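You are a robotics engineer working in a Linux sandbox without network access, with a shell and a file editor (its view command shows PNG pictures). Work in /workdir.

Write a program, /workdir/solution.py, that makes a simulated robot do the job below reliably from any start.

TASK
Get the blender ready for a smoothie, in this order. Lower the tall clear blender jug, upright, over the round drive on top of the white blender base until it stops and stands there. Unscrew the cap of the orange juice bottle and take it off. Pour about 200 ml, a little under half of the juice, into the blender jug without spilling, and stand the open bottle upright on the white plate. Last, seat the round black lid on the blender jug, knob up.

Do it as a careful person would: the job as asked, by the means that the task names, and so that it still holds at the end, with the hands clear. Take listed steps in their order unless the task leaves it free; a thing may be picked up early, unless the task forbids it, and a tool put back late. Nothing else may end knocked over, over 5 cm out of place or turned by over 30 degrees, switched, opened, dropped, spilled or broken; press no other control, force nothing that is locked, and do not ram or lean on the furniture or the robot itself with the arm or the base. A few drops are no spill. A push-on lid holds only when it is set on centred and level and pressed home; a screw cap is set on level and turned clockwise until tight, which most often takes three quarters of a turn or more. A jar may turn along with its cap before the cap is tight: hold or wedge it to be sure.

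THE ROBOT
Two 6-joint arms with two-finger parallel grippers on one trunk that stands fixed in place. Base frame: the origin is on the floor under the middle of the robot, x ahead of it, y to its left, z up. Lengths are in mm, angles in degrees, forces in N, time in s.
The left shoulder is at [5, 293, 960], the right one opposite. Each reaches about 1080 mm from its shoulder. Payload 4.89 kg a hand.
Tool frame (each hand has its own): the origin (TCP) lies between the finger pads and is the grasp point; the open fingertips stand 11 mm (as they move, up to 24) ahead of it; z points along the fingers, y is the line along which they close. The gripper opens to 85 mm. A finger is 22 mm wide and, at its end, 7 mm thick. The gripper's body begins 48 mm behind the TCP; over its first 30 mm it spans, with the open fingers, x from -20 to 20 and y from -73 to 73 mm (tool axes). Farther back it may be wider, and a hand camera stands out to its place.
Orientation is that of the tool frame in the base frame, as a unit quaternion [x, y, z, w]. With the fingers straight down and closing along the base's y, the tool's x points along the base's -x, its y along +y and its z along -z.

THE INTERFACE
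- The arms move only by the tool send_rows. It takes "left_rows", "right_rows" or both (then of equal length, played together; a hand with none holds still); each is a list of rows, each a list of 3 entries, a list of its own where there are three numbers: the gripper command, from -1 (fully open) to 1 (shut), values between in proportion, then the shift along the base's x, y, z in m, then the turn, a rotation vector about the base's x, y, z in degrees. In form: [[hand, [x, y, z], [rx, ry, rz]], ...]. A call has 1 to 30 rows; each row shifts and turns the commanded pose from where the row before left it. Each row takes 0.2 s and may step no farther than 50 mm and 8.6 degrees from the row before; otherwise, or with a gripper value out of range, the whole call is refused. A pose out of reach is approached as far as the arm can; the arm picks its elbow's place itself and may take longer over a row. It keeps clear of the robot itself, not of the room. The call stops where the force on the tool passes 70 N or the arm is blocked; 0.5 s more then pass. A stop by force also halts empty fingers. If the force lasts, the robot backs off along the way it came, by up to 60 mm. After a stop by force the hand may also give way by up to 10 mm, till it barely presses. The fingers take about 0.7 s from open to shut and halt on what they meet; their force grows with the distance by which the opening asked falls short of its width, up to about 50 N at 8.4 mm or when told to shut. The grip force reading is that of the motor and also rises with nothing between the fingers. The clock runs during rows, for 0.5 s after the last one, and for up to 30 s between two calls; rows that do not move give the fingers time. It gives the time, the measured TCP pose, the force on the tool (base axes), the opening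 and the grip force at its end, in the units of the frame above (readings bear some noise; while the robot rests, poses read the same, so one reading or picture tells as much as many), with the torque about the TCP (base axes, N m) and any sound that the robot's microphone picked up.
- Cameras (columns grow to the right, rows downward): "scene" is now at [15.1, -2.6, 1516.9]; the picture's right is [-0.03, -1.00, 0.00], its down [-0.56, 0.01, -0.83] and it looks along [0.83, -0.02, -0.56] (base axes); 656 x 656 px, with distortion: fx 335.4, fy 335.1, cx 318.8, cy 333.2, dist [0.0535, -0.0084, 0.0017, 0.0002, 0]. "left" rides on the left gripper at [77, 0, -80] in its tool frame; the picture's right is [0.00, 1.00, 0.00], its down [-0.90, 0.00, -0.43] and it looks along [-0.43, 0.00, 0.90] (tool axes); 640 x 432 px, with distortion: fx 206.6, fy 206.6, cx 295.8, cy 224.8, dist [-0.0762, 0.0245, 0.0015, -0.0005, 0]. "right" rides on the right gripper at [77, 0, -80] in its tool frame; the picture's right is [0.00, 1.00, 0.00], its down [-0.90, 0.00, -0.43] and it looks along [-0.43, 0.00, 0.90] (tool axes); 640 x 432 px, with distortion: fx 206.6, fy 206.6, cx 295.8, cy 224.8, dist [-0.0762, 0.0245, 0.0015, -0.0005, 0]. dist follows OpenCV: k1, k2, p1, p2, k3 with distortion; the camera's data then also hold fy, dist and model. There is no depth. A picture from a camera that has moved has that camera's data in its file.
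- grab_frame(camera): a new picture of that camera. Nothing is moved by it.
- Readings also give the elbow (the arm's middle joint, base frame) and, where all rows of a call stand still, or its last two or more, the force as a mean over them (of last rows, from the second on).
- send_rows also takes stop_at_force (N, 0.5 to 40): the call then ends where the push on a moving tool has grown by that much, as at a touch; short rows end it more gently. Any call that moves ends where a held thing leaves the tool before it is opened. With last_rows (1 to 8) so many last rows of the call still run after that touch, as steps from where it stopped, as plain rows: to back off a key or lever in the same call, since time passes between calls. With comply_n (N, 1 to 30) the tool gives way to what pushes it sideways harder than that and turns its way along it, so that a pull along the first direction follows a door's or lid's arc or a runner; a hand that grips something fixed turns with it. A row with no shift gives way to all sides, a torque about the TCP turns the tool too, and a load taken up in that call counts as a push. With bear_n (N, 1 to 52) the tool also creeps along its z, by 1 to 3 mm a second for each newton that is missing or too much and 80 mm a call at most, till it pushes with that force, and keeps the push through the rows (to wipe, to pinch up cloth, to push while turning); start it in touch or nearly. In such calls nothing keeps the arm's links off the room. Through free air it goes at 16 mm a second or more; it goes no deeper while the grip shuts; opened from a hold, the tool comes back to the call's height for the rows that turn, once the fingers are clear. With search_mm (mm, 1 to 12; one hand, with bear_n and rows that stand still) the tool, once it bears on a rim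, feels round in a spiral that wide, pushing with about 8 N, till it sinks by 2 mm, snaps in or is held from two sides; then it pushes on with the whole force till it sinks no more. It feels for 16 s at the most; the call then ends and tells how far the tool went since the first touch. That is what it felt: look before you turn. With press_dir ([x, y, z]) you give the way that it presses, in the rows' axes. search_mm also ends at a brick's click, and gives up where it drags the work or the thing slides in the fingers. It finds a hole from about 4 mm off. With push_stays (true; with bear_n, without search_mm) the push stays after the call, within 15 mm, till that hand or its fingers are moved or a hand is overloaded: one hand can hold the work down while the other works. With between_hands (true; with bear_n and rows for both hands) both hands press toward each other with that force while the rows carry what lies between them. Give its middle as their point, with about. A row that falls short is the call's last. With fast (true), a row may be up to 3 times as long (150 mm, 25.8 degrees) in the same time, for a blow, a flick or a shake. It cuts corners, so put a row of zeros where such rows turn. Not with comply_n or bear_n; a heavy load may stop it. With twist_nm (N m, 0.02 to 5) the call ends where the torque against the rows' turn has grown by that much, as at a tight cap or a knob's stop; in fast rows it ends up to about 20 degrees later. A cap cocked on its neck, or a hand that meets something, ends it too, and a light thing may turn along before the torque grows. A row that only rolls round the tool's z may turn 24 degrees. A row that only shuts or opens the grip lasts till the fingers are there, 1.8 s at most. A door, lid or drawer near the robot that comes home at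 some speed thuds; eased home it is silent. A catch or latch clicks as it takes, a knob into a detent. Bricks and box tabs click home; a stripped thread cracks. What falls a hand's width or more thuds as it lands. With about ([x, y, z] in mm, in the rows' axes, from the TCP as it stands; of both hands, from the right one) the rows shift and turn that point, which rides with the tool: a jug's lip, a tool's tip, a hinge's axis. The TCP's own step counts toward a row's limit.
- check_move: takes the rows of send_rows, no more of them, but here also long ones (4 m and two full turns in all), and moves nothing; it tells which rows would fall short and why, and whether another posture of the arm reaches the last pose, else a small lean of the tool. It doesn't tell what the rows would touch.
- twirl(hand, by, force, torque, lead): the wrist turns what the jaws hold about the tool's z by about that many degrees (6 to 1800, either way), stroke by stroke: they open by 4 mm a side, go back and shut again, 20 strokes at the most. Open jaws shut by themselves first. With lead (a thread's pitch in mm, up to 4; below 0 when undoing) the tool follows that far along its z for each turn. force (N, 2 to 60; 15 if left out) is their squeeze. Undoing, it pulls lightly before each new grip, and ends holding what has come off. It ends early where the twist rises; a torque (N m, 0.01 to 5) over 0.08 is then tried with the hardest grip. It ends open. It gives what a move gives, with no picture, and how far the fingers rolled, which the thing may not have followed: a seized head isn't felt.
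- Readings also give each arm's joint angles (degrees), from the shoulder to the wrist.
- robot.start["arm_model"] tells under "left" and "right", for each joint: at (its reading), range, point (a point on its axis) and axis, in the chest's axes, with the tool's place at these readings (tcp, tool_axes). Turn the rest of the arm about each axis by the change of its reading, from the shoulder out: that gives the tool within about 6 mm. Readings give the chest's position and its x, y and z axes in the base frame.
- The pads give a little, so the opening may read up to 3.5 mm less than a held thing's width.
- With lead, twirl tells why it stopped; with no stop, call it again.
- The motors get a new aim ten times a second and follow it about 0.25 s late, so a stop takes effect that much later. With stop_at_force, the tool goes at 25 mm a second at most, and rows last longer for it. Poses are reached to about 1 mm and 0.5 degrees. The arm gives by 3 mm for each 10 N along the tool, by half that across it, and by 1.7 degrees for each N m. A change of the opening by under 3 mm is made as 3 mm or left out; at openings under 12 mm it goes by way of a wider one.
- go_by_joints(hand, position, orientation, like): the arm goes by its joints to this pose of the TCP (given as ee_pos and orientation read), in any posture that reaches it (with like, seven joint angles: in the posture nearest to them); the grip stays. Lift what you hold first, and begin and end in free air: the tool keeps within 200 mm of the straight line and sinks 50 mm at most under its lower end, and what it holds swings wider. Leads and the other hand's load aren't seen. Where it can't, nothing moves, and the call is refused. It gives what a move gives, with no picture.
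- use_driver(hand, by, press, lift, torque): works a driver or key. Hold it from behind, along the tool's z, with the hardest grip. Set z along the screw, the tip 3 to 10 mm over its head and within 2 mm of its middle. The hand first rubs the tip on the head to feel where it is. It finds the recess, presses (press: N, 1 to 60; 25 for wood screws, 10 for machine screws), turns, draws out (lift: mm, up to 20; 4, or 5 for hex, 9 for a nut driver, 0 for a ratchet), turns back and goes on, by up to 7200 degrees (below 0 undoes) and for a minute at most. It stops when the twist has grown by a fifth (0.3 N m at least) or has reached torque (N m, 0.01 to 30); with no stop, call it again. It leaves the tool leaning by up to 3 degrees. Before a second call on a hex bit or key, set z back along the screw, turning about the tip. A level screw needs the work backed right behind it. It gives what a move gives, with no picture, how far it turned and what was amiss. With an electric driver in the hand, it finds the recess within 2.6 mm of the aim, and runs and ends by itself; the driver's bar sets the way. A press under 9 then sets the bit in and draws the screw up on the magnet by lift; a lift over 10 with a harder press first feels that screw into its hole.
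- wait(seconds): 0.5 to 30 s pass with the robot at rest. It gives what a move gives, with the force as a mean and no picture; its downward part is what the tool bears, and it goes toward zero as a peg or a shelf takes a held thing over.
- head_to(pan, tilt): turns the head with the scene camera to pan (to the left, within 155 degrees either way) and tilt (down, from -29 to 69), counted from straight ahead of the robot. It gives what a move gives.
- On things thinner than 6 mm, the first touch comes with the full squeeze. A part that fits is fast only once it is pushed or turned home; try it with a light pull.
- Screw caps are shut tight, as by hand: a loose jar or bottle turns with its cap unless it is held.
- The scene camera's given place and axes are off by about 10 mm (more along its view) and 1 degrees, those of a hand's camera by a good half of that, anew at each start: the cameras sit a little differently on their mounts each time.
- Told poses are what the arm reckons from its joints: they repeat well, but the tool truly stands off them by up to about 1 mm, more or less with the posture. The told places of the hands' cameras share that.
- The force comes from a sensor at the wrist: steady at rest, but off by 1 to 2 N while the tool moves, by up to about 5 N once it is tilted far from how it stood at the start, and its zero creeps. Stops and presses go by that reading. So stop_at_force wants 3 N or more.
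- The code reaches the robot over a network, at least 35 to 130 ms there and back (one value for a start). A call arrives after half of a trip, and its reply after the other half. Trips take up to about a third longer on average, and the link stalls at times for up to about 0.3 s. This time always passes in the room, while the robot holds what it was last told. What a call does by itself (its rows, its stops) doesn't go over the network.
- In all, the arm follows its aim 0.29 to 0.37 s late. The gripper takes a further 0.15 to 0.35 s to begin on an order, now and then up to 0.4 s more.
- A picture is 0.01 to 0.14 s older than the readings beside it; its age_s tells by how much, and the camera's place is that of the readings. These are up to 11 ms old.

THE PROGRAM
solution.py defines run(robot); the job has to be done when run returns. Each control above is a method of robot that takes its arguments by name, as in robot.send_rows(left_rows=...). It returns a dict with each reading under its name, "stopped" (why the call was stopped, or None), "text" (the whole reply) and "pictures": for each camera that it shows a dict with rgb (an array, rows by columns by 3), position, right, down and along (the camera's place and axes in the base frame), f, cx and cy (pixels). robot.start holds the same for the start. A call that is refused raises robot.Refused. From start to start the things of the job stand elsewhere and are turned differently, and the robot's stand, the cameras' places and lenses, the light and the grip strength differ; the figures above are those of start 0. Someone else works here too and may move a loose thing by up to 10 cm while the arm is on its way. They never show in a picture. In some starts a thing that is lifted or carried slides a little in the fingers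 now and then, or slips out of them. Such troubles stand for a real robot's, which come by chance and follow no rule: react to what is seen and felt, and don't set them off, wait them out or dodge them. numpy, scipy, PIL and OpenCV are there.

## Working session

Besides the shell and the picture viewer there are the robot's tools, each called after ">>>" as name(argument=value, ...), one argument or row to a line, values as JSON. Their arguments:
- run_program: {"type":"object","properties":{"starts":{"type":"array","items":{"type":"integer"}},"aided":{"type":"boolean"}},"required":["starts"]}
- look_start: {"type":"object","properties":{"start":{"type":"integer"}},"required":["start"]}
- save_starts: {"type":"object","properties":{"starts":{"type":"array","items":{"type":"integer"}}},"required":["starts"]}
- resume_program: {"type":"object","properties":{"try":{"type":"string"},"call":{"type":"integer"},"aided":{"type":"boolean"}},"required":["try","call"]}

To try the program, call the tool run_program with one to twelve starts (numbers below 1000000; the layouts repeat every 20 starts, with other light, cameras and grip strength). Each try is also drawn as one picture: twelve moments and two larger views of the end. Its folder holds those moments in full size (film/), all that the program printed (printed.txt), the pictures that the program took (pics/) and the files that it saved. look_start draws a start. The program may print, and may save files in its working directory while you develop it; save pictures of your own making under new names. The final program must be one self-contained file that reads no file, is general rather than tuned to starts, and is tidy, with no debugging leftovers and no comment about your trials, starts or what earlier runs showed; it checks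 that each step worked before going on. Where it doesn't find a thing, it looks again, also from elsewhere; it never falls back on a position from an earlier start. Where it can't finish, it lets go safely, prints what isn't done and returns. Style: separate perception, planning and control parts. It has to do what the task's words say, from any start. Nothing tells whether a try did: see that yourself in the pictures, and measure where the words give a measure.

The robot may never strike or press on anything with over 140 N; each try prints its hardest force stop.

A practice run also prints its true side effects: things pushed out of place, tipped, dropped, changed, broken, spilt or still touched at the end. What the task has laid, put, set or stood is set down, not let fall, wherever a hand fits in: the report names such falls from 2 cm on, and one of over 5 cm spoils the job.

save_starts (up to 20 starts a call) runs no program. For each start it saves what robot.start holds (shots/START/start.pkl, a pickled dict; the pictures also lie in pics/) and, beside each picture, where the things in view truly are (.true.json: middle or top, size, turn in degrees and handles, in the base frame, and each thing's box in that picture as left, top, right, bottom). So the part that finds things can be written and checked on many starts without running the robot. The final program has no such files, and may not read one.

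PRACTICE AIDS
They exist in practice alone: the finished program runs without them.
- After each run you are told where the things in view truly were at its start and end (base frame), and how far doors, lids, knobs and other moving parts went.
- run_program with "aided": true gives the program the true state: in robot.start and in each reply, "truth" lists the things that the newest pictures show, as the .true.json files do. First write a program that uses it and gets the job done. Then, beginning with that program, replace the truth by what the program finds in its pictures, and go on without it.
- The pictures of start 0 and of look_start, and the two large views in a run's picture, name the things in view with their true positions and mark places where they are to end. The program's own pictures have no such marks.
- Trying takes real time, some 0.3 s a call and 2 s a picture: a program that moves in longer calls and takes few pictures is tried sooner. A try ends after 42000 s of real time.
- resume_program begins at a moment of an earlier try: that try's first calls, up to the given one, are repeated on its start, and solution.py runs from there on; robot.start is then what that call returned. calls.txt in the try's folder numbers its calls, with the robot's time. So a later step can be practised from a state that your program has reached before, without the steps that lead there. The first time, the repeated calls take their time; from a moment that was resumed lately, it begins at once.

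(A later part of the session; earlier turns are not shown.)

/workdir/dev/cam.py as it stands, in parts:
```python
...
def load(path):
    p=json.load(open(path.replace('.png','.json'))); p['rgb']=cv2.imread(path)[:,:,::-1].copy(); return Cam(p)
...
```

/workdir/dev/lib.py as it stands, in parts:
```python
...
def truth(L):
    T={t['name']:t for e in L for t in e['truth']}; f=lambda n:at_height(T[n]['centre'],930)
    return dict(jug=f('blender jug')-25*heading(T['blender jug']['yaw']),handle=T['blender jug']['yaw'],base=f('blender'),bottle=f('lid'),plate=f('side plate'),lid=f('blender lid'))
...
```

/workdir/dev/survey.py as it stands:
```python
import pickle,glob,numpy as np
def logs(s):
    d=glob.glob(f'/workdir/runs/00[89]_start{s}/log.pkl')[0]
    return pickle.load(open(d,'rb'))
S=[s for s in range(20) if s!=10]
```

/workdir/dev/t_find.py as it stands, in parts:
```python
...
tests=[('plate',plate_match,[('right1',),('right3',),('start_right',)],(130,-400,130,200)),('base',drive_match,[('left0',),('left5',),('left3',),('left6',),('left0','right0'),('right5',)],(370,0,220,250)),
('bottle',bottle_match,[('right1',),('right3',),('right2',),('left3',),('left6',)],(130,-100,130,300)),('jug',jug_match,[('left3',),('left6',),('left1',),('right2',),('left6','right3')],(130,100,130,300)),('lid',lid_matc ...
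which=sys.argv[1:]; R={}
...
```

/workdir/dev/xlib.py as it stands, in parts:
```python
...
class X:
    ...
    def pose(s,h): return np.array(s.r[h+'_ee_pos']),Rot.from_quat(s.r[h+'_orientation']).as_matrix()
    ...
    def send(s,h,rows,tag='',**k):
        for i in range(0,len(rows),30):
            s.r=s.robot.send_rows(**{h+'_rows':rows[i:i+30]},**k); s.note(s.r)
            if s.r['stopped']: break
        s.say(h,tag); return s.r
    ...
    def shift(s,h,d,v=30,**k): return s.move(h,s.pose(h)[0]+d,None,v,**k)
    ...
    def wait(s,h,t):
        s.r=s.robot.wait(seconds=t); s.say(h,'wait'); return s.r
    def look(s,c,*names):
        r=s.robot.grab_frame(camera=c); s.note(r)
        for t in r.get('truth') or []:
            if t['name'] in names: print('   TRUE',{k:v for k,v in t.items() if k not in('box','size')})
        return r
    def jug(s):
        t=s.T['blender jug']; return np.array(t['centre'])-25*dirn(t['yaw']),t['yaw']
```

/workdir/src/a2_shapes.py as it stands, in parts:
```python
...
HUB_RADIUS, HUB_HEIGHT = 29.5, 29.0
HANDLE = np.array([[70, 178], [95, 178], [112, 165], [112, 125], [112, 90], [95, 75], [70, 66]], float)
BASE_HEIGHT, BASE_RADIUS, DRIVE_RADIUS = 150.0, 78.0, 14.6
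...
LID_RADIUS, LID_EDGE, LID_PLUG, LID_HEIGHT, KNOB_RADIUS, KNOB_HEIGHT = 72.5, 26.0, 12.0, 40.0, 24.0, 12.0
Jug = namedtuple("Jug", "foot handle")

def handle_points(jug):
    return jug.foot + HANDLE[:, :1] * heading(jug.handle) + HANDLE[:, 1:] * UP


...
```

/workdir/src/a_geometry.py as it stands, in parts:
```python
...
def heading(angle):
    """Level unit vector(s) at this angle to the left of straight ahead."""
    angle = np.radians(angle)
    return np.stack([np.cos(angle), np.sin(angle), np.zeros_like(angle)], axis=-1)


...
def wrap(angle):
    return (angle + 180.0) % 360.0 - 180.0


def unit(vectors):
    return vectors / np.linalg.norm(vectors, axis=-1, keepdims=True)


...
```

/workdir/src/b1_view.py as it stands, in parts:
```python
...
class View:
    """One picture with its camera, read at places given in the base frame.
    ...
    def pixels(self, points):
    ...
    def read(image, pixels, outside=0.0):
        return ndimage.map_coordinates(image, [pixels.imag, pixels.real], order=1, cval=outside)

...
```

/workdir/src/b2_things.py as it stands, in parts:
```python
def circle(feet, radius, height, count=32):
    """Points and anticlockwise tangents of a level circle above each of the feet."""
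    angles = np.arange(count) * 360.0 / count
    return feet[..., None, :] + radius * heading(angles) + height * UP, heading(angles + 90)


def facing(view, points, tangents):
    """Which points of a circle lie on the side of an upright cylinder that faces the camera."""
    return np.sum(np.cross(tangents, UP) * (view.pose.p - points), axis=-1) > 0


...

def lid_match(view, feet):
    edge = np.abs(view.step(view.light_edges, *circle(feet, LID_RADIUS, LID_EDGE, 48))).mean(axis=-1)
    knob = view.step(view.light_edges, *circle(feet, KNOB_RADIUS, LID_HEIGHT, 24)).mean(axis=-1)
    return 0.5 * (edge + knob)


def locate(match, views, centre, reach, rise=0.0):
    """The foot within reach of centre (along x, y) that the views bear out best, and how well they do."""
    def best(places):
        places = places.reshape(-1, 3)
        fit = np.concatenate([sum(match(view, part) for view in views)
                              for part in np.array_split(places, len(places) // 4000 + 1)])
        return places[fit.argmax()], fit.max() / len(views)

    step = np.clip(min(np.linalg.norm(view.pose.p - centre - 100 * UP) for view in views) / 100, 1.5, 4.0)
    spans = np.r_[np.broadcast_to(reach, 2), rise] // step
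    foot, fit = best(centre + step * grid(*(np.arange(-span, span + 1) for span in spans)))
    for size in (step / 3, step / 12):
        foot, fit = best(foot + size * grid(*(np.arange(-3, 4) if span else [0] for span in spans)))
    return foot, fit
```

View /workdir/view/m.png

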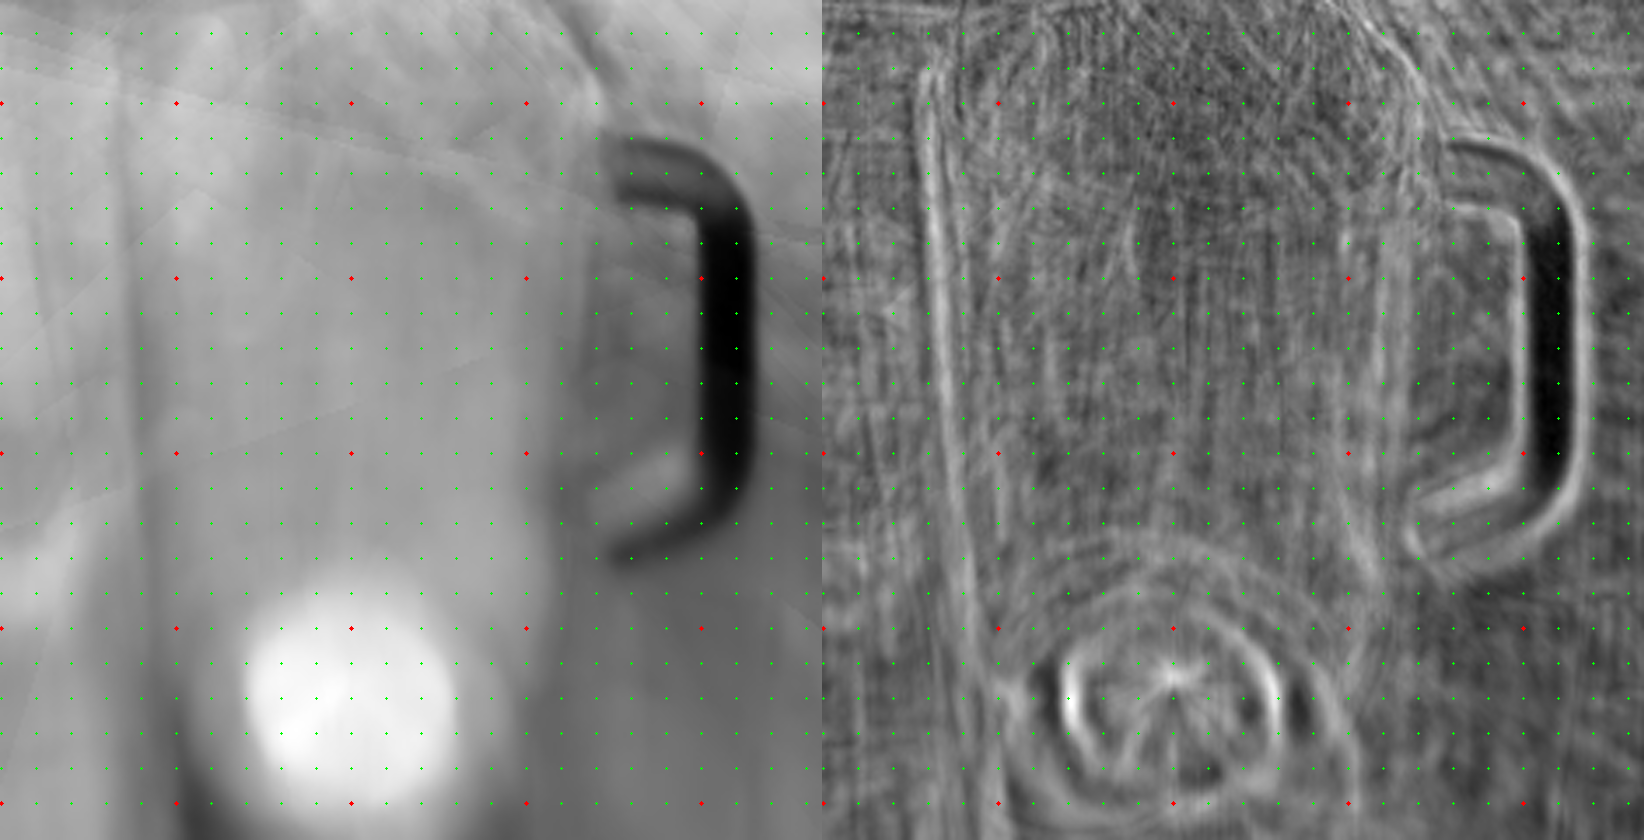

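```bash
cd /workdir && python3 - <<'EOF'
p='/workdir/src/a2_shapes.py'; s=open(p).read()
s=s.replace("HANDLE = np.array([[70, 178], [95, 178], [112, 165], [112, 125], [112, 90], [95, 75], [70, 66]], float)","HANDLE = np.array([[76, 181], [94, 179], [106, 168], [107, 150], [107, 130], [107, 110], [105, 92], [92, 83], [76, 77]])\nHANDLE_THICK = 16.5")
s=s.replace("""def handle_points(jug):
    return jug.foot + HANDLE[:, :1] * heading(jug.handle) + HANDLE[:, 1:] * UP""",'''def handle_points(jug):
    """The middle line of the handle, from its upper end."""
    return jug.foot + HANDLE[:, :1] * heading(jug.handle)[..., None, :] + HANDLE[:, 1:] * UP''')
open(p,'w').write(s)
p='/workdir/src/b2_things.py'; s=open(p).read()
a=s.index('def lid_match'); b=s.index('def locate')
s=s[:a]+'''def lid_match(view, feet):
    """The lid is as dark as the counter; what shows is its darker upright walls under its edge and its knob's."""
    fit = 0
    for radius, height, count in ((LID_RADIUS, LID_EDGE, 48), (KNOB_RADIUS, LID_HEIGHT, 24)):
        curve = circle(feet, radius, height, count)
        step = view.step(view.light_edges, *curve)
        fit += np.where(facing(view, *curve), 0.75 * step, 0.25 * np.abs(step)).mean(axis=-1)
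    pale = np.median(view.at(view.light, circle(feet, 12, LID_HEIGHT, 5)[0]), axis=-1)
    return fit * np.clip((130 - pale) / 40, 0, 1)


def find_handle(views, foot):
    """Which way the jug's black handle points, and by how much that way beats any other."""
    angles = np.arange(-180, 180, 2.0)
    line = handle_points(Jug(foot, angles))
    points, tangents = (line[:, 1:] + line[:, :-1]) / 2, np.diff(line, axis=1)
    fit = 0
    for view in views:
        across = 0.5 * HANDLE_THICK * unit(np.cross(tangents, points - view.pose.p))
        sides = np.array([view.step(view.light_edges, points - across, tangents),
                          -view.step(view.light_edges, points + across, tangents)])
        fit += (sides.min(axis=0) + sides.mean(axis=0)).mean(axis=-1) / len(views)
    best = angles[fit.argmax()]
    return best, fit.max() - fit[np.abs(wrap(angles - best)) > 16].max()


'''+s[b:]
open(p,'w').write(s)
EOF
cat > dev/t_h3.py <<'EOF'
from lib import *
M=pickle.load(open('mounts.pkl','rb')); R={}
for s in S:
    L=logs(s); T=truth(L)
    V={(e['tag'] if e['tag']!='start' else 'start_'+e['cam']):View(e['pic'],M[s,e['cam']]) for e in L if e['cam']!='scene'}
    for tags in[('left1',),('left3',),('right3',),('left6',),('left6','right3'),('left1','right3'),('left1','left3','right3'),('start_left','start_right','left6','right3'),('start_left','start_right')]:
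        a,m=find_handle([V[t] for t in tags],T['jug']); R.setdefault(tags,[]).append((wrap(a-T['handle']),m,s))
for k,a in R.items():
    a=np.array(a); ok=abs(a[:,0])<8; print(k,ok.sum(),a[ok,0].std().round(1),np.sort(a[ok,1])[:4],np.median(a[ok,1]).round(2),'bad',a[~ok].round(2).tolist())
EOF
cd dev && python3 t_h3.py; sed -i "s/\[('left1',),('left6',),('left3',),('left6','left1')\]/[('left1',),('left6',),('left3',),('left4',),('start_left',),('left6','left1'),('left3','left6')]/" t_find.py; python3 t_find.py lid
```

```text
('left1',) 1 0.0 [0.12] 0.12 bad [[54.0, 0.06, 0.0], [138.0, 0.0, 1.0], [160.0, 0.2, 2.0], [10.0, 0.0, 3.0], [-104.0, 0.1, 4.0], [114.0, 0.09, 5.0], [-115.0, 0.02, 6.0], [52.0, 0.05, 7.0], [-90.0, 0.29, 8.0], [161.0, 0.19, 9.0], [-174.0, 0.15, 11.0], [-90.0, 0.07, 12.0], [-12.0, 0.1, 13.0], [-79.0, 0.05, 15.0], [-102.0, 0.05, 16.0], [-123.0, 0.0, 17.0], [17.0, 0.0, 18.0], [-115.0, 0.04, 19.0]]
('left3',) 2 3.5 [0.02 0.08] 0.05 bad [[52.0, 0.02, 0.0], [-94.0, 0.14, 1.0], [130.0, 0.15, 2.0], [170.0, 0.06, 3.0], [-84.0, 0.03, 4.0], [164.0, 0.05, 5.0], [-81.0, 0.0, 6.0], [-40.0, 0.06, 7.0], [-66.0, 0.02, 8.0], [-23.0, 0.02, 9.0], [10.0, 0.05, 11.0], [-114.0, 0.02, 12.0], [-136.0, 0.02, 13.0], [173.0, 0.03, 15.0], [-146.0, 0.21, 16.0], [167.0, 0.2, 18.0], [173.0, 0.17, 19.0]]
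('right3',) 1 0.0 [0.15] 0.15 bad [[44.0, 0.07, 0.0], [-160.0, 0.0, 1.0], [96.0, 0.02, 2.0], [10.0, 0.15, 3.0], [-86.0, 0.05, 5.0], [177.0, 0.02, 6.0], [-140.0, 0.14, 7.0], [-10.0, 0.03, 8.0], [137.0, 0.01, 9.0], [158.0, 0.06, 11.0], [-32.0, 0.0, 12.0], [-8.0, 0.07, 13.0], [-134.0, 0.16, 14.0], [27.0, 0.15, 15.0], [140.0, 0.03, 16.0], [-9.0, 0.16, 17.0], [41.0, 0.16, 18.0], [-29.0, 0.15, 19.0]]
('left6',) 0 nan [] nan bad [[-180.0, 0.06, 0.0], [-170.0, 0.11, 1.0], [-98.0, 0.0, 2.0], [10.0, 0.11, 3.0], [-172.0, 0.1, 4.0], [44.0, 0.04, 5.0], [-117.0, 0.09, 6.0], [-130.0, 0.18, 7.0], [-172.0, 0.11, 8.0], [-159.0, 0.02, 9.0], [-154.0, 0.1, 11.0], [-172.0, 0.28, 12.0], [-172.0, 0.13, 13.0], [-96.0, 0.01, 14.0], [-163.0, 0.04, 15.0], [-158.0, 0.11, 16.0], [-153.0, 0.11, 17.0], [109.0, 0.04, 18.0], [77.0, 0.06, 19.0]]
('left6', 'right3') 0 nan [] nan bad [[44.0, 0.1, 0.0], [-170.0, 0.11, 1.0], [-58.0, 0.02, 2.0], [10.0, 0.22, 3.0], [-102.0, 0.0, 4.0], [-86.0, 0.1, 5.0], [-117.0, 0.18, 6.0], [-140.0, 0.1, 7.0], [-172.0, 0.09, 8.0], [-67.0, 0.06, 9.0], [-154.0, 0.0, 11.0], [-172.0, 0.12, 12.0], [-174.0, 0.05, 13.0], [-134.0, 0.09, 14.0], [27.0, 0.02, 15.0], [86.0, 0.01, 16.0], [-153.0, 0.01, 17.0], [41.0, 0.1, 18.0], [-29.0, 0.02, 19.0]]
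('left1', 'right3') 1 0.0 [0.05] 0.05 bad [[38.0, 0.01, 0.0], [76.0, 0.07, 2.0], [10.0, 0.19, 3.0], [-104.0, 0.05, 4.0], [170.0, 0.0, 5.0], [-131.0, 0.0, 6.0], [-140.0, 0.05, 7.0], [-118.0, 0.02, 8.0], [173.0, 0.03, 9.0], [-160.0, 0.01, 11.0], [-116.0, 0.06, 12.0], [-12.0, 0.02, 13.0], [-134.0, 0.15, 14.0], [-79.0, 0.02, 15.0], [-72.0, 0.01, 16.0], [15.0, 0.08, 17.0], [101.0, 0.08, 18.0], [-29.0, 0.01, 19.0]]
('left1', 'left3', 'right3') 2 0.0 [0.03 0.09] 0.06 bad [[38.0, 0.07, 0.0], [-10.0, 0.02, 2.0], [10.0, 0.04, 3.0], [-30.0, 0.03, 4.0], [-84.0, 0.0, 5.0], [-25.0, 0.0, 6.0], [-140.0, 0.08, 7.0], [-124.0, 0.04, 8.0], [163.0, 0.06, 9.0], [156.0, 0.03, 11.0], [-116.0, 0.14, 12.0], [-134.0, 0.08, 14.0], [-25.0, 0.02, 15.0], [140.0, 0.0, 16.0], [15.0, 0.1, 17.0], [101.0, 0.02, 18.0], [63.0, 0.03, 19.0]]
('start_left', 'start_right', 'left6', 'right3') 0 nan [] nan bad [[-22.0, 0.1, 0.0], [-170.0, 0.0, 1.0], [84.0, 0.02, 2.0], [10.0, 0.33, 3.0], [-72.0, 0.13, 4.0], [-144.0, 0.02, 5.0], [177.0, 0.02, 6.0], [-140.0, 0.02, 7.0], [-66.0, 0.06, 8.0], [-67.0, 0.04, 9.0], [-154.0, 0.01, 11.0], [-172.0, 0.01, 12.0], [170.0, 0.01, 13.0], [58.0, 0.02, 14.0], [-91.0, 0.01, 15.0], [-64.0, 0.02, 16.0], [15.0, 0.05, 17.0], [-67.0, 0.06, 18.0], [-55.0, 0.04, 19.0]]
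('start_left', 'start_right') 0 nan [] nan bad [[-22.0, 0.12, 0.0], [-54.0, 0.01, 1.0], [84.0, 0.21, 2.0], [10.0, 0.24, 3.0], [-72.0, 0.07, 4.0], [-168.0, 0.18, 5.0], [65.0, 0.08, 6.0], [-180.0, 0.07, 7.0], [-64.0, 0.15, 8.0], [117.0, 0.04, 9.0], [-66.0, 0.06, 11.0], [-70.0, 0.12, 12.0], [-62.0, 0.06, 13.0], [58.0, 0.08, 14.0], [-85.0, 0.08, 15.0], [-16.0, 0.1, 16.0], [-31.0, 0.17, 17.0], [35.0, 0.08, 18.0], [-53.0, 0.05, 19.0]]
('lid', ('left1',)) ok 11 mean [-1.42  0.37] sd [1.13 0.8 ] fit min/med 0.26 0.34 rival max 0.24 t 0.2 bad [(1, 0.27), (3, 0.26), (6, 0.22), (11, 0.26), (12, 0.25), (16, 0.27), (17, 0.22), (19, 0.26)]
('lid', ('left6',)) ok 10 mean [-2.1   0.67] sd [0.67 0.84] fit min/med 0.27 0.33 rival max 0.27 t 0.1 bad [(1, 0.26), (2, 0.3), (4, 0.25), (6, 0.25), (9, 0.26), (11, 0.25), (15, 0.29), (16, 0.25), (17, 0.23)]
('lid', ('left3',)) ok 19 mean [-2.25 -0.74] sd [0.67 0.95] fit min/med 0.43 0.5 rival max 0.24 t 0.1 bad []
('lid', ('left4',)) ok 19 mean [-1.47 -1.35] sd [0.63 1.41] fit min/med 0.29 0.42 rival max 0.28 t 0.1 bad []
('lid', ('start_left',)) ok 19 mean [-3.46  0.35] sd [0.93 0.87] fit min/med 0.36 0.45 rival max 0.26 t 0.1 bad []
('lid', ('left6', 'left1')) ok 11 mean [-1.64  0.45] sd [1.05 0.75] fit min/med 0.29 0.32 rival max 0.24 t 0.3 bad [(1, 0.24), (2, 0.25), (3, 0.23), (6, 0.22), (11, 0.22), (12, 0.24), (16, 0.24), (17, 0.21)]
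('lid', ('left3', 'left6')) ok 19 mean [-2.14 -0.32] sd [0.73 0.86] fit min/med 0.26 0.39 rival max 0.21 t 0.2 bad []
numpy/_core/_methods.py:222: RuntimeWarning: Degrees of freedom <= 0 for slice
  ret = _var(a, axis=axis, dtype=dtype, out=out, ddof=ddof,
numpy/_core/_methods.py:180: RuntimeWarning: invalid value encountered in divide
  arrmean = um.true_divide(arrmean, div, out=arrmean,
numpy/_core/_methods.py:214: RuntimeWarning: invalid value encountered in scalar divide
  ret = ret.dtype.type(ret / rcount)
numpy/_core/fromnumeric.py:3860: RuntimeWarning: Mean of empty slice.
  return _methods._mean(a, axis=axis, dtype=dtype,
numpy/_core/_methods.py:144: RuntimeWarning: invalid value encountered in scalar divide
  ret = ret.dtype.type(ret / rcount)
```

```bash
cd /workdir && python3 - <<'EOF'
p='/workdir/src/b2_things.py'; s=open(p).read()
s=s.replace("across = 0.5 * HANDLE_THICK * unit(np.cross(tangents, points - view.pose.p))","left = 0.5 * HANDLE_THICK * unit(np.cross(tangents, points - view.pose.p))").replace("points - across","points + left").replace("points + across","points - left")
open(p,'w').write(s)
EOF
cd dev && sed -i "s/a\[~ok\].round(2).tolist()/a[~ok].round(2).tolist()[:4]/" t_h3.py && python3 t_h3.py 2>/dev/null
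```

```text
('left1',) 15 0.9 [0.02 0.03 0.15 0.17] 0.28 bad [[65.0, 0.12, 6.0], [-102.0, 0.07, 12.0], [-14.0, 0.07, 14.0], [-165.0, 0.07, 19.0]]
('left3',) 8 0.7 [0.07 0.11 0.15 0.26] 0.27 bad [[-138.0, 0.0, 2.0], [8.0, 0.14, 3.0], [-143.0, 0.01, 6.0], [-152.0, 0.0, 7.0]]
('right3',) 6 0.4 [0.05 0.11 0.12 0.22] 0.17 bad [[32.0, 0.11, 1.0], [-154.0, 0.09, 2.0], [-14.0, 0.11, 4.0], [-144.0, 0.08, 8.0]]
('left6',) 10 2.3 [0.02 0.03 0.09 0.12] 0.18 bad [[-160.0, 0.01, 1.0], [170.0, 0.04, 2.0], [-162.0, 0.12, 4.0], [-118.0, 0.01, 7.0]]
('left6', 'right3') 12 1.8 [0.   0.01 0.1  0.12] 0.22 bad [[170.0, 0.0, 2.0], [-14.0, 0.07, 4.0], [-74.0, 0.01, 11.0], [166.0, 0.03, 14.0]]
('left1', 'right3') 16 1.1 [0.02 0.04 0.06 0.09] 0.2 bad [[-20.0, 0.01, 13.0], [-134.0, 0.03, 16.0], [-19.0, 0.03, 19.0]]
('left1', 'left3', 'right3') 18 0.5 [0.04 0.04 0.09 0.15] 0.23 bad [[-158.0, 0.01, 16.0]]
('start_left', 'start_right', 'left6', 'right3') 17 0.5 [0.03 0.05 0.07 0.07] 0.15 bad [[-46.0, 0.04, 1.0], [-19.0, 0.01, 19.0]]
('start_left', 'start_right') 9 0.6 [0.01 0.04 0.05 0.12] 0.12 bad [[-54.0, 0.25, 0.0], [-46.0, 0.17, 1.0], [44.0, 0.1, 2.0], [-60.0, 0.04, 4.0]]
```

```bash
cd /workdir/dev && cat > t_h4.py <<'EOF'
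from lib import *
M=pickle.load(open('mounts.pkl','rb')); F={}
angles=np.arange(-180,180,2.0)
for s in S:
    L=logs(s); T=truth(L)
    for e in L:
        if e['cam']=='scene' or '_g' in e['tag']: continue
        view=View(e['pic'],M[s,e['cam']]); line=handle_points(Jug(T['jug'],angles+T['handle']))
        t=np.diff(line,axis=1); points=np.concatenate([line[:,:-1]+k*t for k in(.25,.75)],1); tangents=np.concatenate([t,t],1)
        left=.5*HANDLE_THICK*unit(np.cross(tangents,points-view.pose.p))
        a=view.step(view.light_edges,points+left,tangents); b=-view.step(view.light_edges,points-left,tangents)
        px=view.pixels(points); li=view.read(view.light,px,np.nan)
        o=[view.read(view.light,view.pixels(points+k*left),np.nan) for k in(1.7,-1.7,.5,-.5)]
        w=np.linalg.norm(np.cross(unit(tangents),unit(points-view.pose.p)),axis=-1)
        F[s,e['tag'] if e['tag']!='start' else 'start_'+e['cam']]=(a,b,li,o,w,np.percentile(view.light,8))
def sc(f,k):
    a,b,li,o,w,blk=f; tube=np.minimum(a,b)+(a+b)/2
    lg=lambda x:np.log(x+10)
    dark=np.nan_to_num(np.clip(np.nanmedian(lg(li))-lg(li),-1,1))
    inn=(li+o[2]+o[3])/3; con=np.nan_to_num(np.clip(np.minimum(lg(o[0]),lg(o[1]))-lg(inn),-.5,.5)+np.clip((lg(o[0])+lg(o[1]))/2-lg(inn),-.5,.5))
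    pale=np.nan_to_num(np.clip((np.minimum(li,np.minimum(o[2],o[3]))-90)/60,0,1))
    un=np.minimum(abs(a),abs(b))
    return ((k[0]*tube+k[1]*dark+k[2]*con-k[3]*pale+k[4]*un)*(w if k[5] else 1)).mean(-1)
import warnings; warnings.simplefilter('ignore')
sets=[('left1',),('left2',),('left4',),('right2',),('left1','right3'),('left2','left4'),('left1','left3','right3'),('left2','left4','left6','right3'),('start_left','start_right','left6','right3')]
for k in[(1,0,0,0,0,0),(1,0,0,0,0,1),(1,.3,0,0,0,1),(1,.6,0,0,0,1),(1,0,0,1,0,1),(1,.3,0,1,0,1),(0,0,1,0,0,1),(1,0,1,1,0,1),(1,0,0,1,1,1),(1,.3,0,1,1,1),(1,.3,0,1,2,1)]:
    out=[]
    for tags in sets:
        m=[]
        for s in S:
            f=sum(sc(F[s,t],k) for t in tags)/len(tags); near=abs(angles)<=6; m.append((f[near].max()-f[abs(angles)>20].max())/f.std())
        m=np.array(m); out.append(f'{(m>0).sum():2d} {m.min():4.1f} {np.median(m):3.1f}')
    print(str(k).ljust(24),' | '.join(out))
EOF
python3 t_h4.py
```

```text
(1, 0, 0, 0, 0, 0)       19  0.4 1.7 | 18 -0.1 1.5 | 11 -1.9 0.1 |  6 -2.1 -0.4 | 18 -0.7 1.7 | 17 -0.3 2.4 | 19  0.4 2.6 | 19  1.3 3.0 | 18 -0.1 1.6
(1, 0, 0, 0, 0, 1)       19  0.2 1.5 | 18 -0.3 1.1 | 10 -1.8 0.3 |  8 -2.2 -0.2 | 17 -0.9 1.7 | 18 -0.5 1.8 | 19  0.1 2.7 | 19  0.8 2.9 | 16 -0.3 1.4
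(1, 0.3, 0, 0, 0, 1)     19  0.4 1.5 | 19  0.3 1.2 | 10 -2.1 0.0 | 10 -1.9 0.0 | 17 -0.6 1.6 | 19  0.1 1.7 | 18 -0.3 2.1 | 19  0.3 2.2 | 18 -0.1 1.2
(1, 0.6, 0, 0, 0, 1)     18 -0.3 1.4 | 19  0.0 1.0 |  9 -2.1 -0.3 |  9 -1.9 -0.2 | 17 -0.5 1.0 | 18 -0.5 1.3 | 18 -0.5 1.4 | 18 -0.2 1.5 | 18 -0.1 0.8
(1, 0, 0, 1, 0, 1)       19  0.2 1.1 | 19  0.1 0.9 | 10 -1.7 0.2 |  7 -2.1 -0.4 | 18 -0.6 1.4 | 18 -0.0 1.4 | 19  0.1 2.0 | 19  0.8 2.0 | 16 -0.1 1.2
(1, 0.3, 0, 1, 0, 1)     19  0.3 1.1 | 19  0.5 0.9 | 10 -2.1 0.0 | 10 -1.8 0.0 | 17 -0.5 1.3 | 19  0.2 1.3 | 18 -0.3 1.5 | 19  0.2 1.6 | 18 -0.1 1.0
(0, 0, 1, 0, 0, 1)       10 -1.1 0.2 | 10 -0.8 0.3 |  4 -2.1 -0.8 |  6 -1.5 -0.6 |  9 -2.1 -0.0 | 11 -1.0 0.3 | 12 -2.2 0.3 | 14 -0.3 0.8 | 12 -2.1 0.8
(1, 0, 1, 1, 0, 1)       17 -0.2 0.6 | 16 -0.3 0.7 |  7 -2.0 -0.3 |  8 -1.5 -0.2 | 15 -1.7 0.8 | 17 -0.4 1.1 | 18 -1.2 1.1 | 18 -0.2 1.5 | 15 -1.1 0.9
(1, 0, 0, 1, 1, 1)       19  0.2 1.2 | 18 -0.3 1.0 | 12 -1.8 1.3 |  7 -2.7 -0.7 | 18 -0.0 1.9 | 18 -0.5 2.2 | 19  0.7 2.8 | 19  1.6 2.9 | 19  0.2 1.7
(1, 0.3, 0, 1, 1, 1)     19  0.2 1.5 | 19  0.2 1.3 | 12 -1.8 0.9 |  9 -1.9 -0.3 | 18 -0.0 1.8 | 19  0.1 1.9 | 19  0.1 2.0 | 19  1.0 2.3 | 19  0.2 1.5
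(1, 0.3, 0, 1, 2, 1)     18 -0.1 1.6 | 18 -0.1 1.5 | 13 -1.9 1.2 |  7 -2.3 -0.4 | 19  0.4 2.2 | 18 -0.3 2.5 | 19  0.5 2.8 | 19  1.5 2.8 | 19  0.5 1.6
```

```bash
cd /workdir && python3 - <<'EOF'
p='/workdir/src/b2_things.py'; s=open(p).read()
a=s.index('def find_handle'); b=s.index('def locate')
s=s[:a]+'''def find_handle(views, foot):
    """Which way the jug's black handle points, and how clearly that way beats any other (2 is clear)."""
    angles = np.arange(-180, 180, 2.0)
    line = handle_points(Jug(foot, angles))
    tangents = np.tile(np.diff(line, axis=1), (1, 3, 1))
    points = np.tile(line[:, :-1], (1, 3, 1)) + np.repeat([1 / 6, 1 / 2, 5 / 6], len(HANDLE) - 1)[:, None] * tangents
    fit = 0
    for view in views:
        left = 0.5 * HANDLE_THICK * unit(np.cross(tangents, points - view.pose.p))
        sides = np.array([view.step(view.light_edges, points + left, tangents),
                          -view.step(view.light_edges, points - left, tangents)])
        fit += (sides.min(axis=0) + sides.mean(axis=0) + np.abs(sides).min(axis=0)).mean(axis=-1)
    best = angles[fit.argmax()]
    return best, (fit.max() - fit[np.abs(wrap(angles - best)) > 20].max()) / (fit.std() + 1e-9)


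'''+s[b:]
open(p,'w').write(s)
EOF
cat dev/e4.py; cut -c1-150 runs/007_start1/calls.txt | tail -22; grep -n -i twirl runs/006_start1/calls.txt | cut -c1-200; grep -n -i -B2 -A3 "stroke" runs/006_start1/printed.txt | cut -c1-260 | head -20
```

```text
def run(robot):
    x=X(robot); L='left'; Rr='right'
    for i in range(4): x.wait(Rr,8)
    x.move(L,(560,250,1250),tool(0,60))
    P=np.array([557,-381,0]); psi=-15; R=tool(psi,20)
    x.move(Rr,(640,-290,1260),R,v=20); x.move(Rr,P-4*dirn(psi)+1050*Z,R,v=15); x.look(Rr,'orange juice bottle'); x.wait(Rr,1)
    x.shift(Rr,-40*Z,v=1.5,stop_at_force=5); x.wait(Rr,1); x.look(Rr,'orange juice bottle'); x.look('scene')
    x.grip(Rr,85,4); x.shift(Rr,-50*R[:,2]+15*Z,v=8); x.look(Rr,'orange juice bottle'); x.move(Rr,(520,-330,1250),tool(-15,50))
    K=np.array([541,410,0]); psi=20; R=tool(psi,55)
    x.grip(L,62)
    p=K-5*dirn(psi)+983*Z
    x.move(L,p+100*Z,R); x.look(L); x.move(L,p+15*Z,R); x.look(L)
    x.shift(L,-30*Z,v=1.5,stop_at_force=4); x.wait(L,1); x.shift(L,3*Z); x.grip(L,0,5); x.look(L,'blender lid')
    z=x.pose(L)[0][2]
    x.shift(L,30*Z,v=6); x.wait(L,2); x.look(L,'blender lid')
    x.move(L,(560,330,1250),tool(0,55),v=20); x.look(L,'blender lid')
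    psi=-15; R=tool(psi,55); J=np.array([770.5,-21.7,0])
    x.move(L,(600,200,z+385),R,v=20)
    x.move(L,J-5*dirn(psi)+(z+375)*Z,R,v=20); x.look(L,'blender lid','blender jug'); x.move(Rr,(620,-200,1330),tool(45,35)); x.look(Rr,'blender lid'); x.wait(L,1)
    x.shift(L,-45*Z,v=1.5,stop_at_force=5); x.wait(L,1); x.look(Rr,'blender lid','blender jug')
    for i in range(5):
        x.shift(L,-3*Z,v=1.5); x.wait(L,.5); x.look(Rr,'blender lid')
    x.grip(L,70); x.shift(L,40*Z); x.look(L,'blender lid','blender jug'); x.look(Rr)
171 325.8 s send_rows
172 327.4 s wait
173 327.4 s grab_frame
174 328.7 s send_rows
175 329.8 s wait
176 329.9 s grab_frame
177 331.2 s send_rows
178 332.2 s wait
179 332.3 s grab_frame
180 333.6 s send_rows
181 334.7 s wait
182 334.7 s grab_frame
183 336.0 s send_rows
184 337.1 s wait
185 337.1 s grab_frame
186 338.4 s send_rows
187 339.5 s wait
188 339.5 s grab_frame
189 342.1 s send_rows
190 343.2 s send_rows
191 343.3 s grab_frame
192 343.3 s grab_frame
44:44 86.1 s twirl
```

```bash
cd /workdir && cat > dev/e6.py <<'EOF'
def say(s,h,tag):
    r=s.r; print(tag,r[h+'_ee_pos'],'F',r[h+'_force'],r[h+'_torque'],r[h+'_finger_gap'],r['stopped'],r.get('heard'))
X.say=say
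def run(robot):
    robot.start=robot.wait(seconds=.5); x=X(robot); L='left'; x.say(L,'s')
    x.shift(L,8*Z,v=1); x.wait(L,.5); x.look('right','blender lid')
    x.shift(L,6*Z,v=1); x.wait(L,.5); x.look('right','blender lid')
    x.shift(L,-14*Z,v=1.5,stop_at_force=6)
    for n in (25,48):
        r=x.send(L,[[1,[0,0,0],[0,0,0]]]*15,'bear',bear_n=n,press_dir=[0,0,-1]); print(r['text'][:300]); x.look('right','blender lid')
    for i in range(4): x.shift(L,4*Z,v=1); x.wait(L,.5); x.look('right','blender lid')
EOF
cat dev/xlib.py dev/e6.py > solution.py
```

```text
(no output)
```

>>> resume_program(
  try="runs/007_start1",
  call=188,
  aided=true,
)

```text
start 1: the program ran to its end; ended at 368 s after 24 calls; force stops 0; side effects: blender lid is still touched; picture: runs/010_start1/film.png
truly, at the start (base frame, mm): blender jug middle [578.0, 99.0, 1033.0], turned 84.0 degrees; blender middle [770.0, -20.0, 1005.0], turned -90.0 degrees; orange juice bottle middle [539.0, -70.0, 1029.0], turned -109.0 degrees; side plate middle [557.0, -381.0, 940.0], turned 80.0 degrees; blender lid middle [541.0, 410.0, 949.0], turned -113.0 degrees; lid middle [539.0, -70.0, 1123.0], turned -109.0 degrees
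truly, at the end (base frame, mm): blender jug middle [773.0, 4.0, 1183.0], turned 81.0 degrees; blender middle [770.0, -20.0, 1005.0], turned -90.0 degrees; orange juice bottle middle [558.0, -381.0, 1035.0], turned -140.0 degrees; side plate middle [557.0, -381.0, 940.0], turned 80.0 degrees; blender lid middle [769.0, -21.0, 1292.0], turned -149.0 degrees; blender speed dial middle [677.0, -20.0, 1015.0], turned to 0.0 degrees (shut 0.0, open 120.0); bread bin lid middle [785.0, -370.0, 1046.0], turned to -0.0 degrees (shut 0.0, open 78.0); blender plug middle [1080.0, -140.0, 1060.0], turned -90.0 degrees; blender cord middle [999.0, -89.0, 949.0]
truly, parts that move: blender speed dial turns from 0 (shut) to 120 (open) degrees: 0 at the start, 0 to 0 on the way, 0 at the end; bread bin lid turns from 0 (shut) to 78 (open) degrees: -0 at the start, -0 to -0 on the way, -0 at the end; sandwich press switch turns from -7 (shut) to 7 (open) degrees: -7 at the start, -7 to -7 on the way, -7 at the end; sandwich press plate turns from 0 (shut) to 100 (open) degrees: -0 at the start, -0 to -0 on the way, -0 at the end; air fryer basket slides from 0 (shut) to 195 (open) mm: 0 at the start, 0 to 0 on the way, 0 at the end
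ch as was asked; the commanded pose now lies on the row's line, as far along as the tool got None
bear [764.5, -19.8, 1322.5] F [5.8, -2.0, 24.5] [0.2, 0.27, 0.0] 50.4 None None
time: 353.2
left_ee_pos: [764.5, -19.8, 1322.5]
left_orientation: [0.124, 0.943, -0.039, 0.306]
left_force: [5.8, -2.0, 24.5]
left_mean force: [5.93, -1.88, 22.09]
left_torque: [0.2, 0.27, 0.0]
left_finger_gap: 50.4
left_grip_force: 48.2
left_joint angles: [24.3, 34.4, 0.0, 33.1, 103.0, 95.5, 7.5]
l
   TRUE {'name': 'blender lid', 'centre': [770.0, -21.0, 1292.0], 'yaw': -149.0, 'tilt': 0, 'foot_top_z': [1273.0, 1312.0], 'handles': [[769.0, -21.0, 1306.0]]}
bear [762.8, -19.2, 1322.2] F [10.8, -3.9, 47.0] [-0.03, 0.04, -0.04] 50.4 None None
time: 357.0
left_ee_pos: [762.8, -19.2, 1322.2]
left_orientation: [0.123, 0.939, -0.043, 0.318]
left_force: [10.8, -3.9, 47.0]
left_mean force: [10.32, -3.72, 44.51]
left_torque: [-0.03, 0.04, -0.04]
left_finger_gap: 50.4
left_grip_force: 47.8
left_joint angles: [24.2, 32.7, 0.0, 36.9, 106.6, 95.4, 
   TRUE {'name': 'blender lid', 'centre': [768.0, -21.0, 1292.0], 'yaw': -149.0, 'tilt': 0, 'foot_top_z': [1272.0, 1312.0], 'handles': [[768.0, -21.0, 1306.0]]}
move [763.3, -19.4, 1322.1] F [10.0, -3.6, 40.1] [0.02, -0.04, 0.01] 50.4 None None
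wait [763.3, -19.4, 1322.1] F [9.7, -3.1, 39.9] [-0.05, -0.08, -0.02] 50.4 None None
   TRUE {'name': 'blender lid', 'centre': [769.0, -21.0, 1292.0], 'yaw': -149.0, 'tilt': 0, 'foot_top_z': [1272.0, 1312.0], 'handles': [[769.0, -21.0, 1306.0]]}
move [763.7, -19.7, 1321.9] F [7.0, -1.8, 32.1] [-0.1, -0.14, -0.02] 50.4 None None
wait [763.7, -19.7, 1321.9] F [7.2, -1.8, 32.1] [-0.08, -0.11, 0.0] 50.4 None None
   TRUE {'name': 'blender lid', 'centre': [769.0, -21.0, 1292.0], 'yaw': -149.0, 'tilt': 0, 'foot_top_z': [1273.0, 1312.0], 'handles': [[769.0, -21.0, 1306.0]]}
move [763.8, -19.8, 1321.9] F [3.4, -0.3, 24.6] [-0.07, -0.19, 0.01] 50.4 None None
wait [763.8, -19.8, 1321.9] F [3.7, -0.4, 24.7] [-0.08, -0.15, 0.0] 50.4 None None
   TRUE {'name': 'blender lid', 'centre': [769.0, -21.0, 1292.0], 'yaw': -149.0, 'tilt': 0, 'foot_top_z': [1273.0, 1312.0], 'handles': [[769.0, -21.0, 1306.0]]}
move [764.0, -19.8, 1321.9] F [0.8, 0.9, 17.6] [-0.09, -0.13, 0.03] 50.4 None None
wait [764.0, -19.9, 1321.9] F [0.6, 0.6, 17.6] [-0.06, -0.17, 0.06] 50.4 None None
   TRUE {'name': 'blender lid', 'centre': [769.0, -21.0, 1292.0], 'yaw': -149.0, 'tilt': 0, 'foot_top_z': [1273.0, 1312.0], 'handles': [[769.0, -21.0, 1306.0]]}
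```

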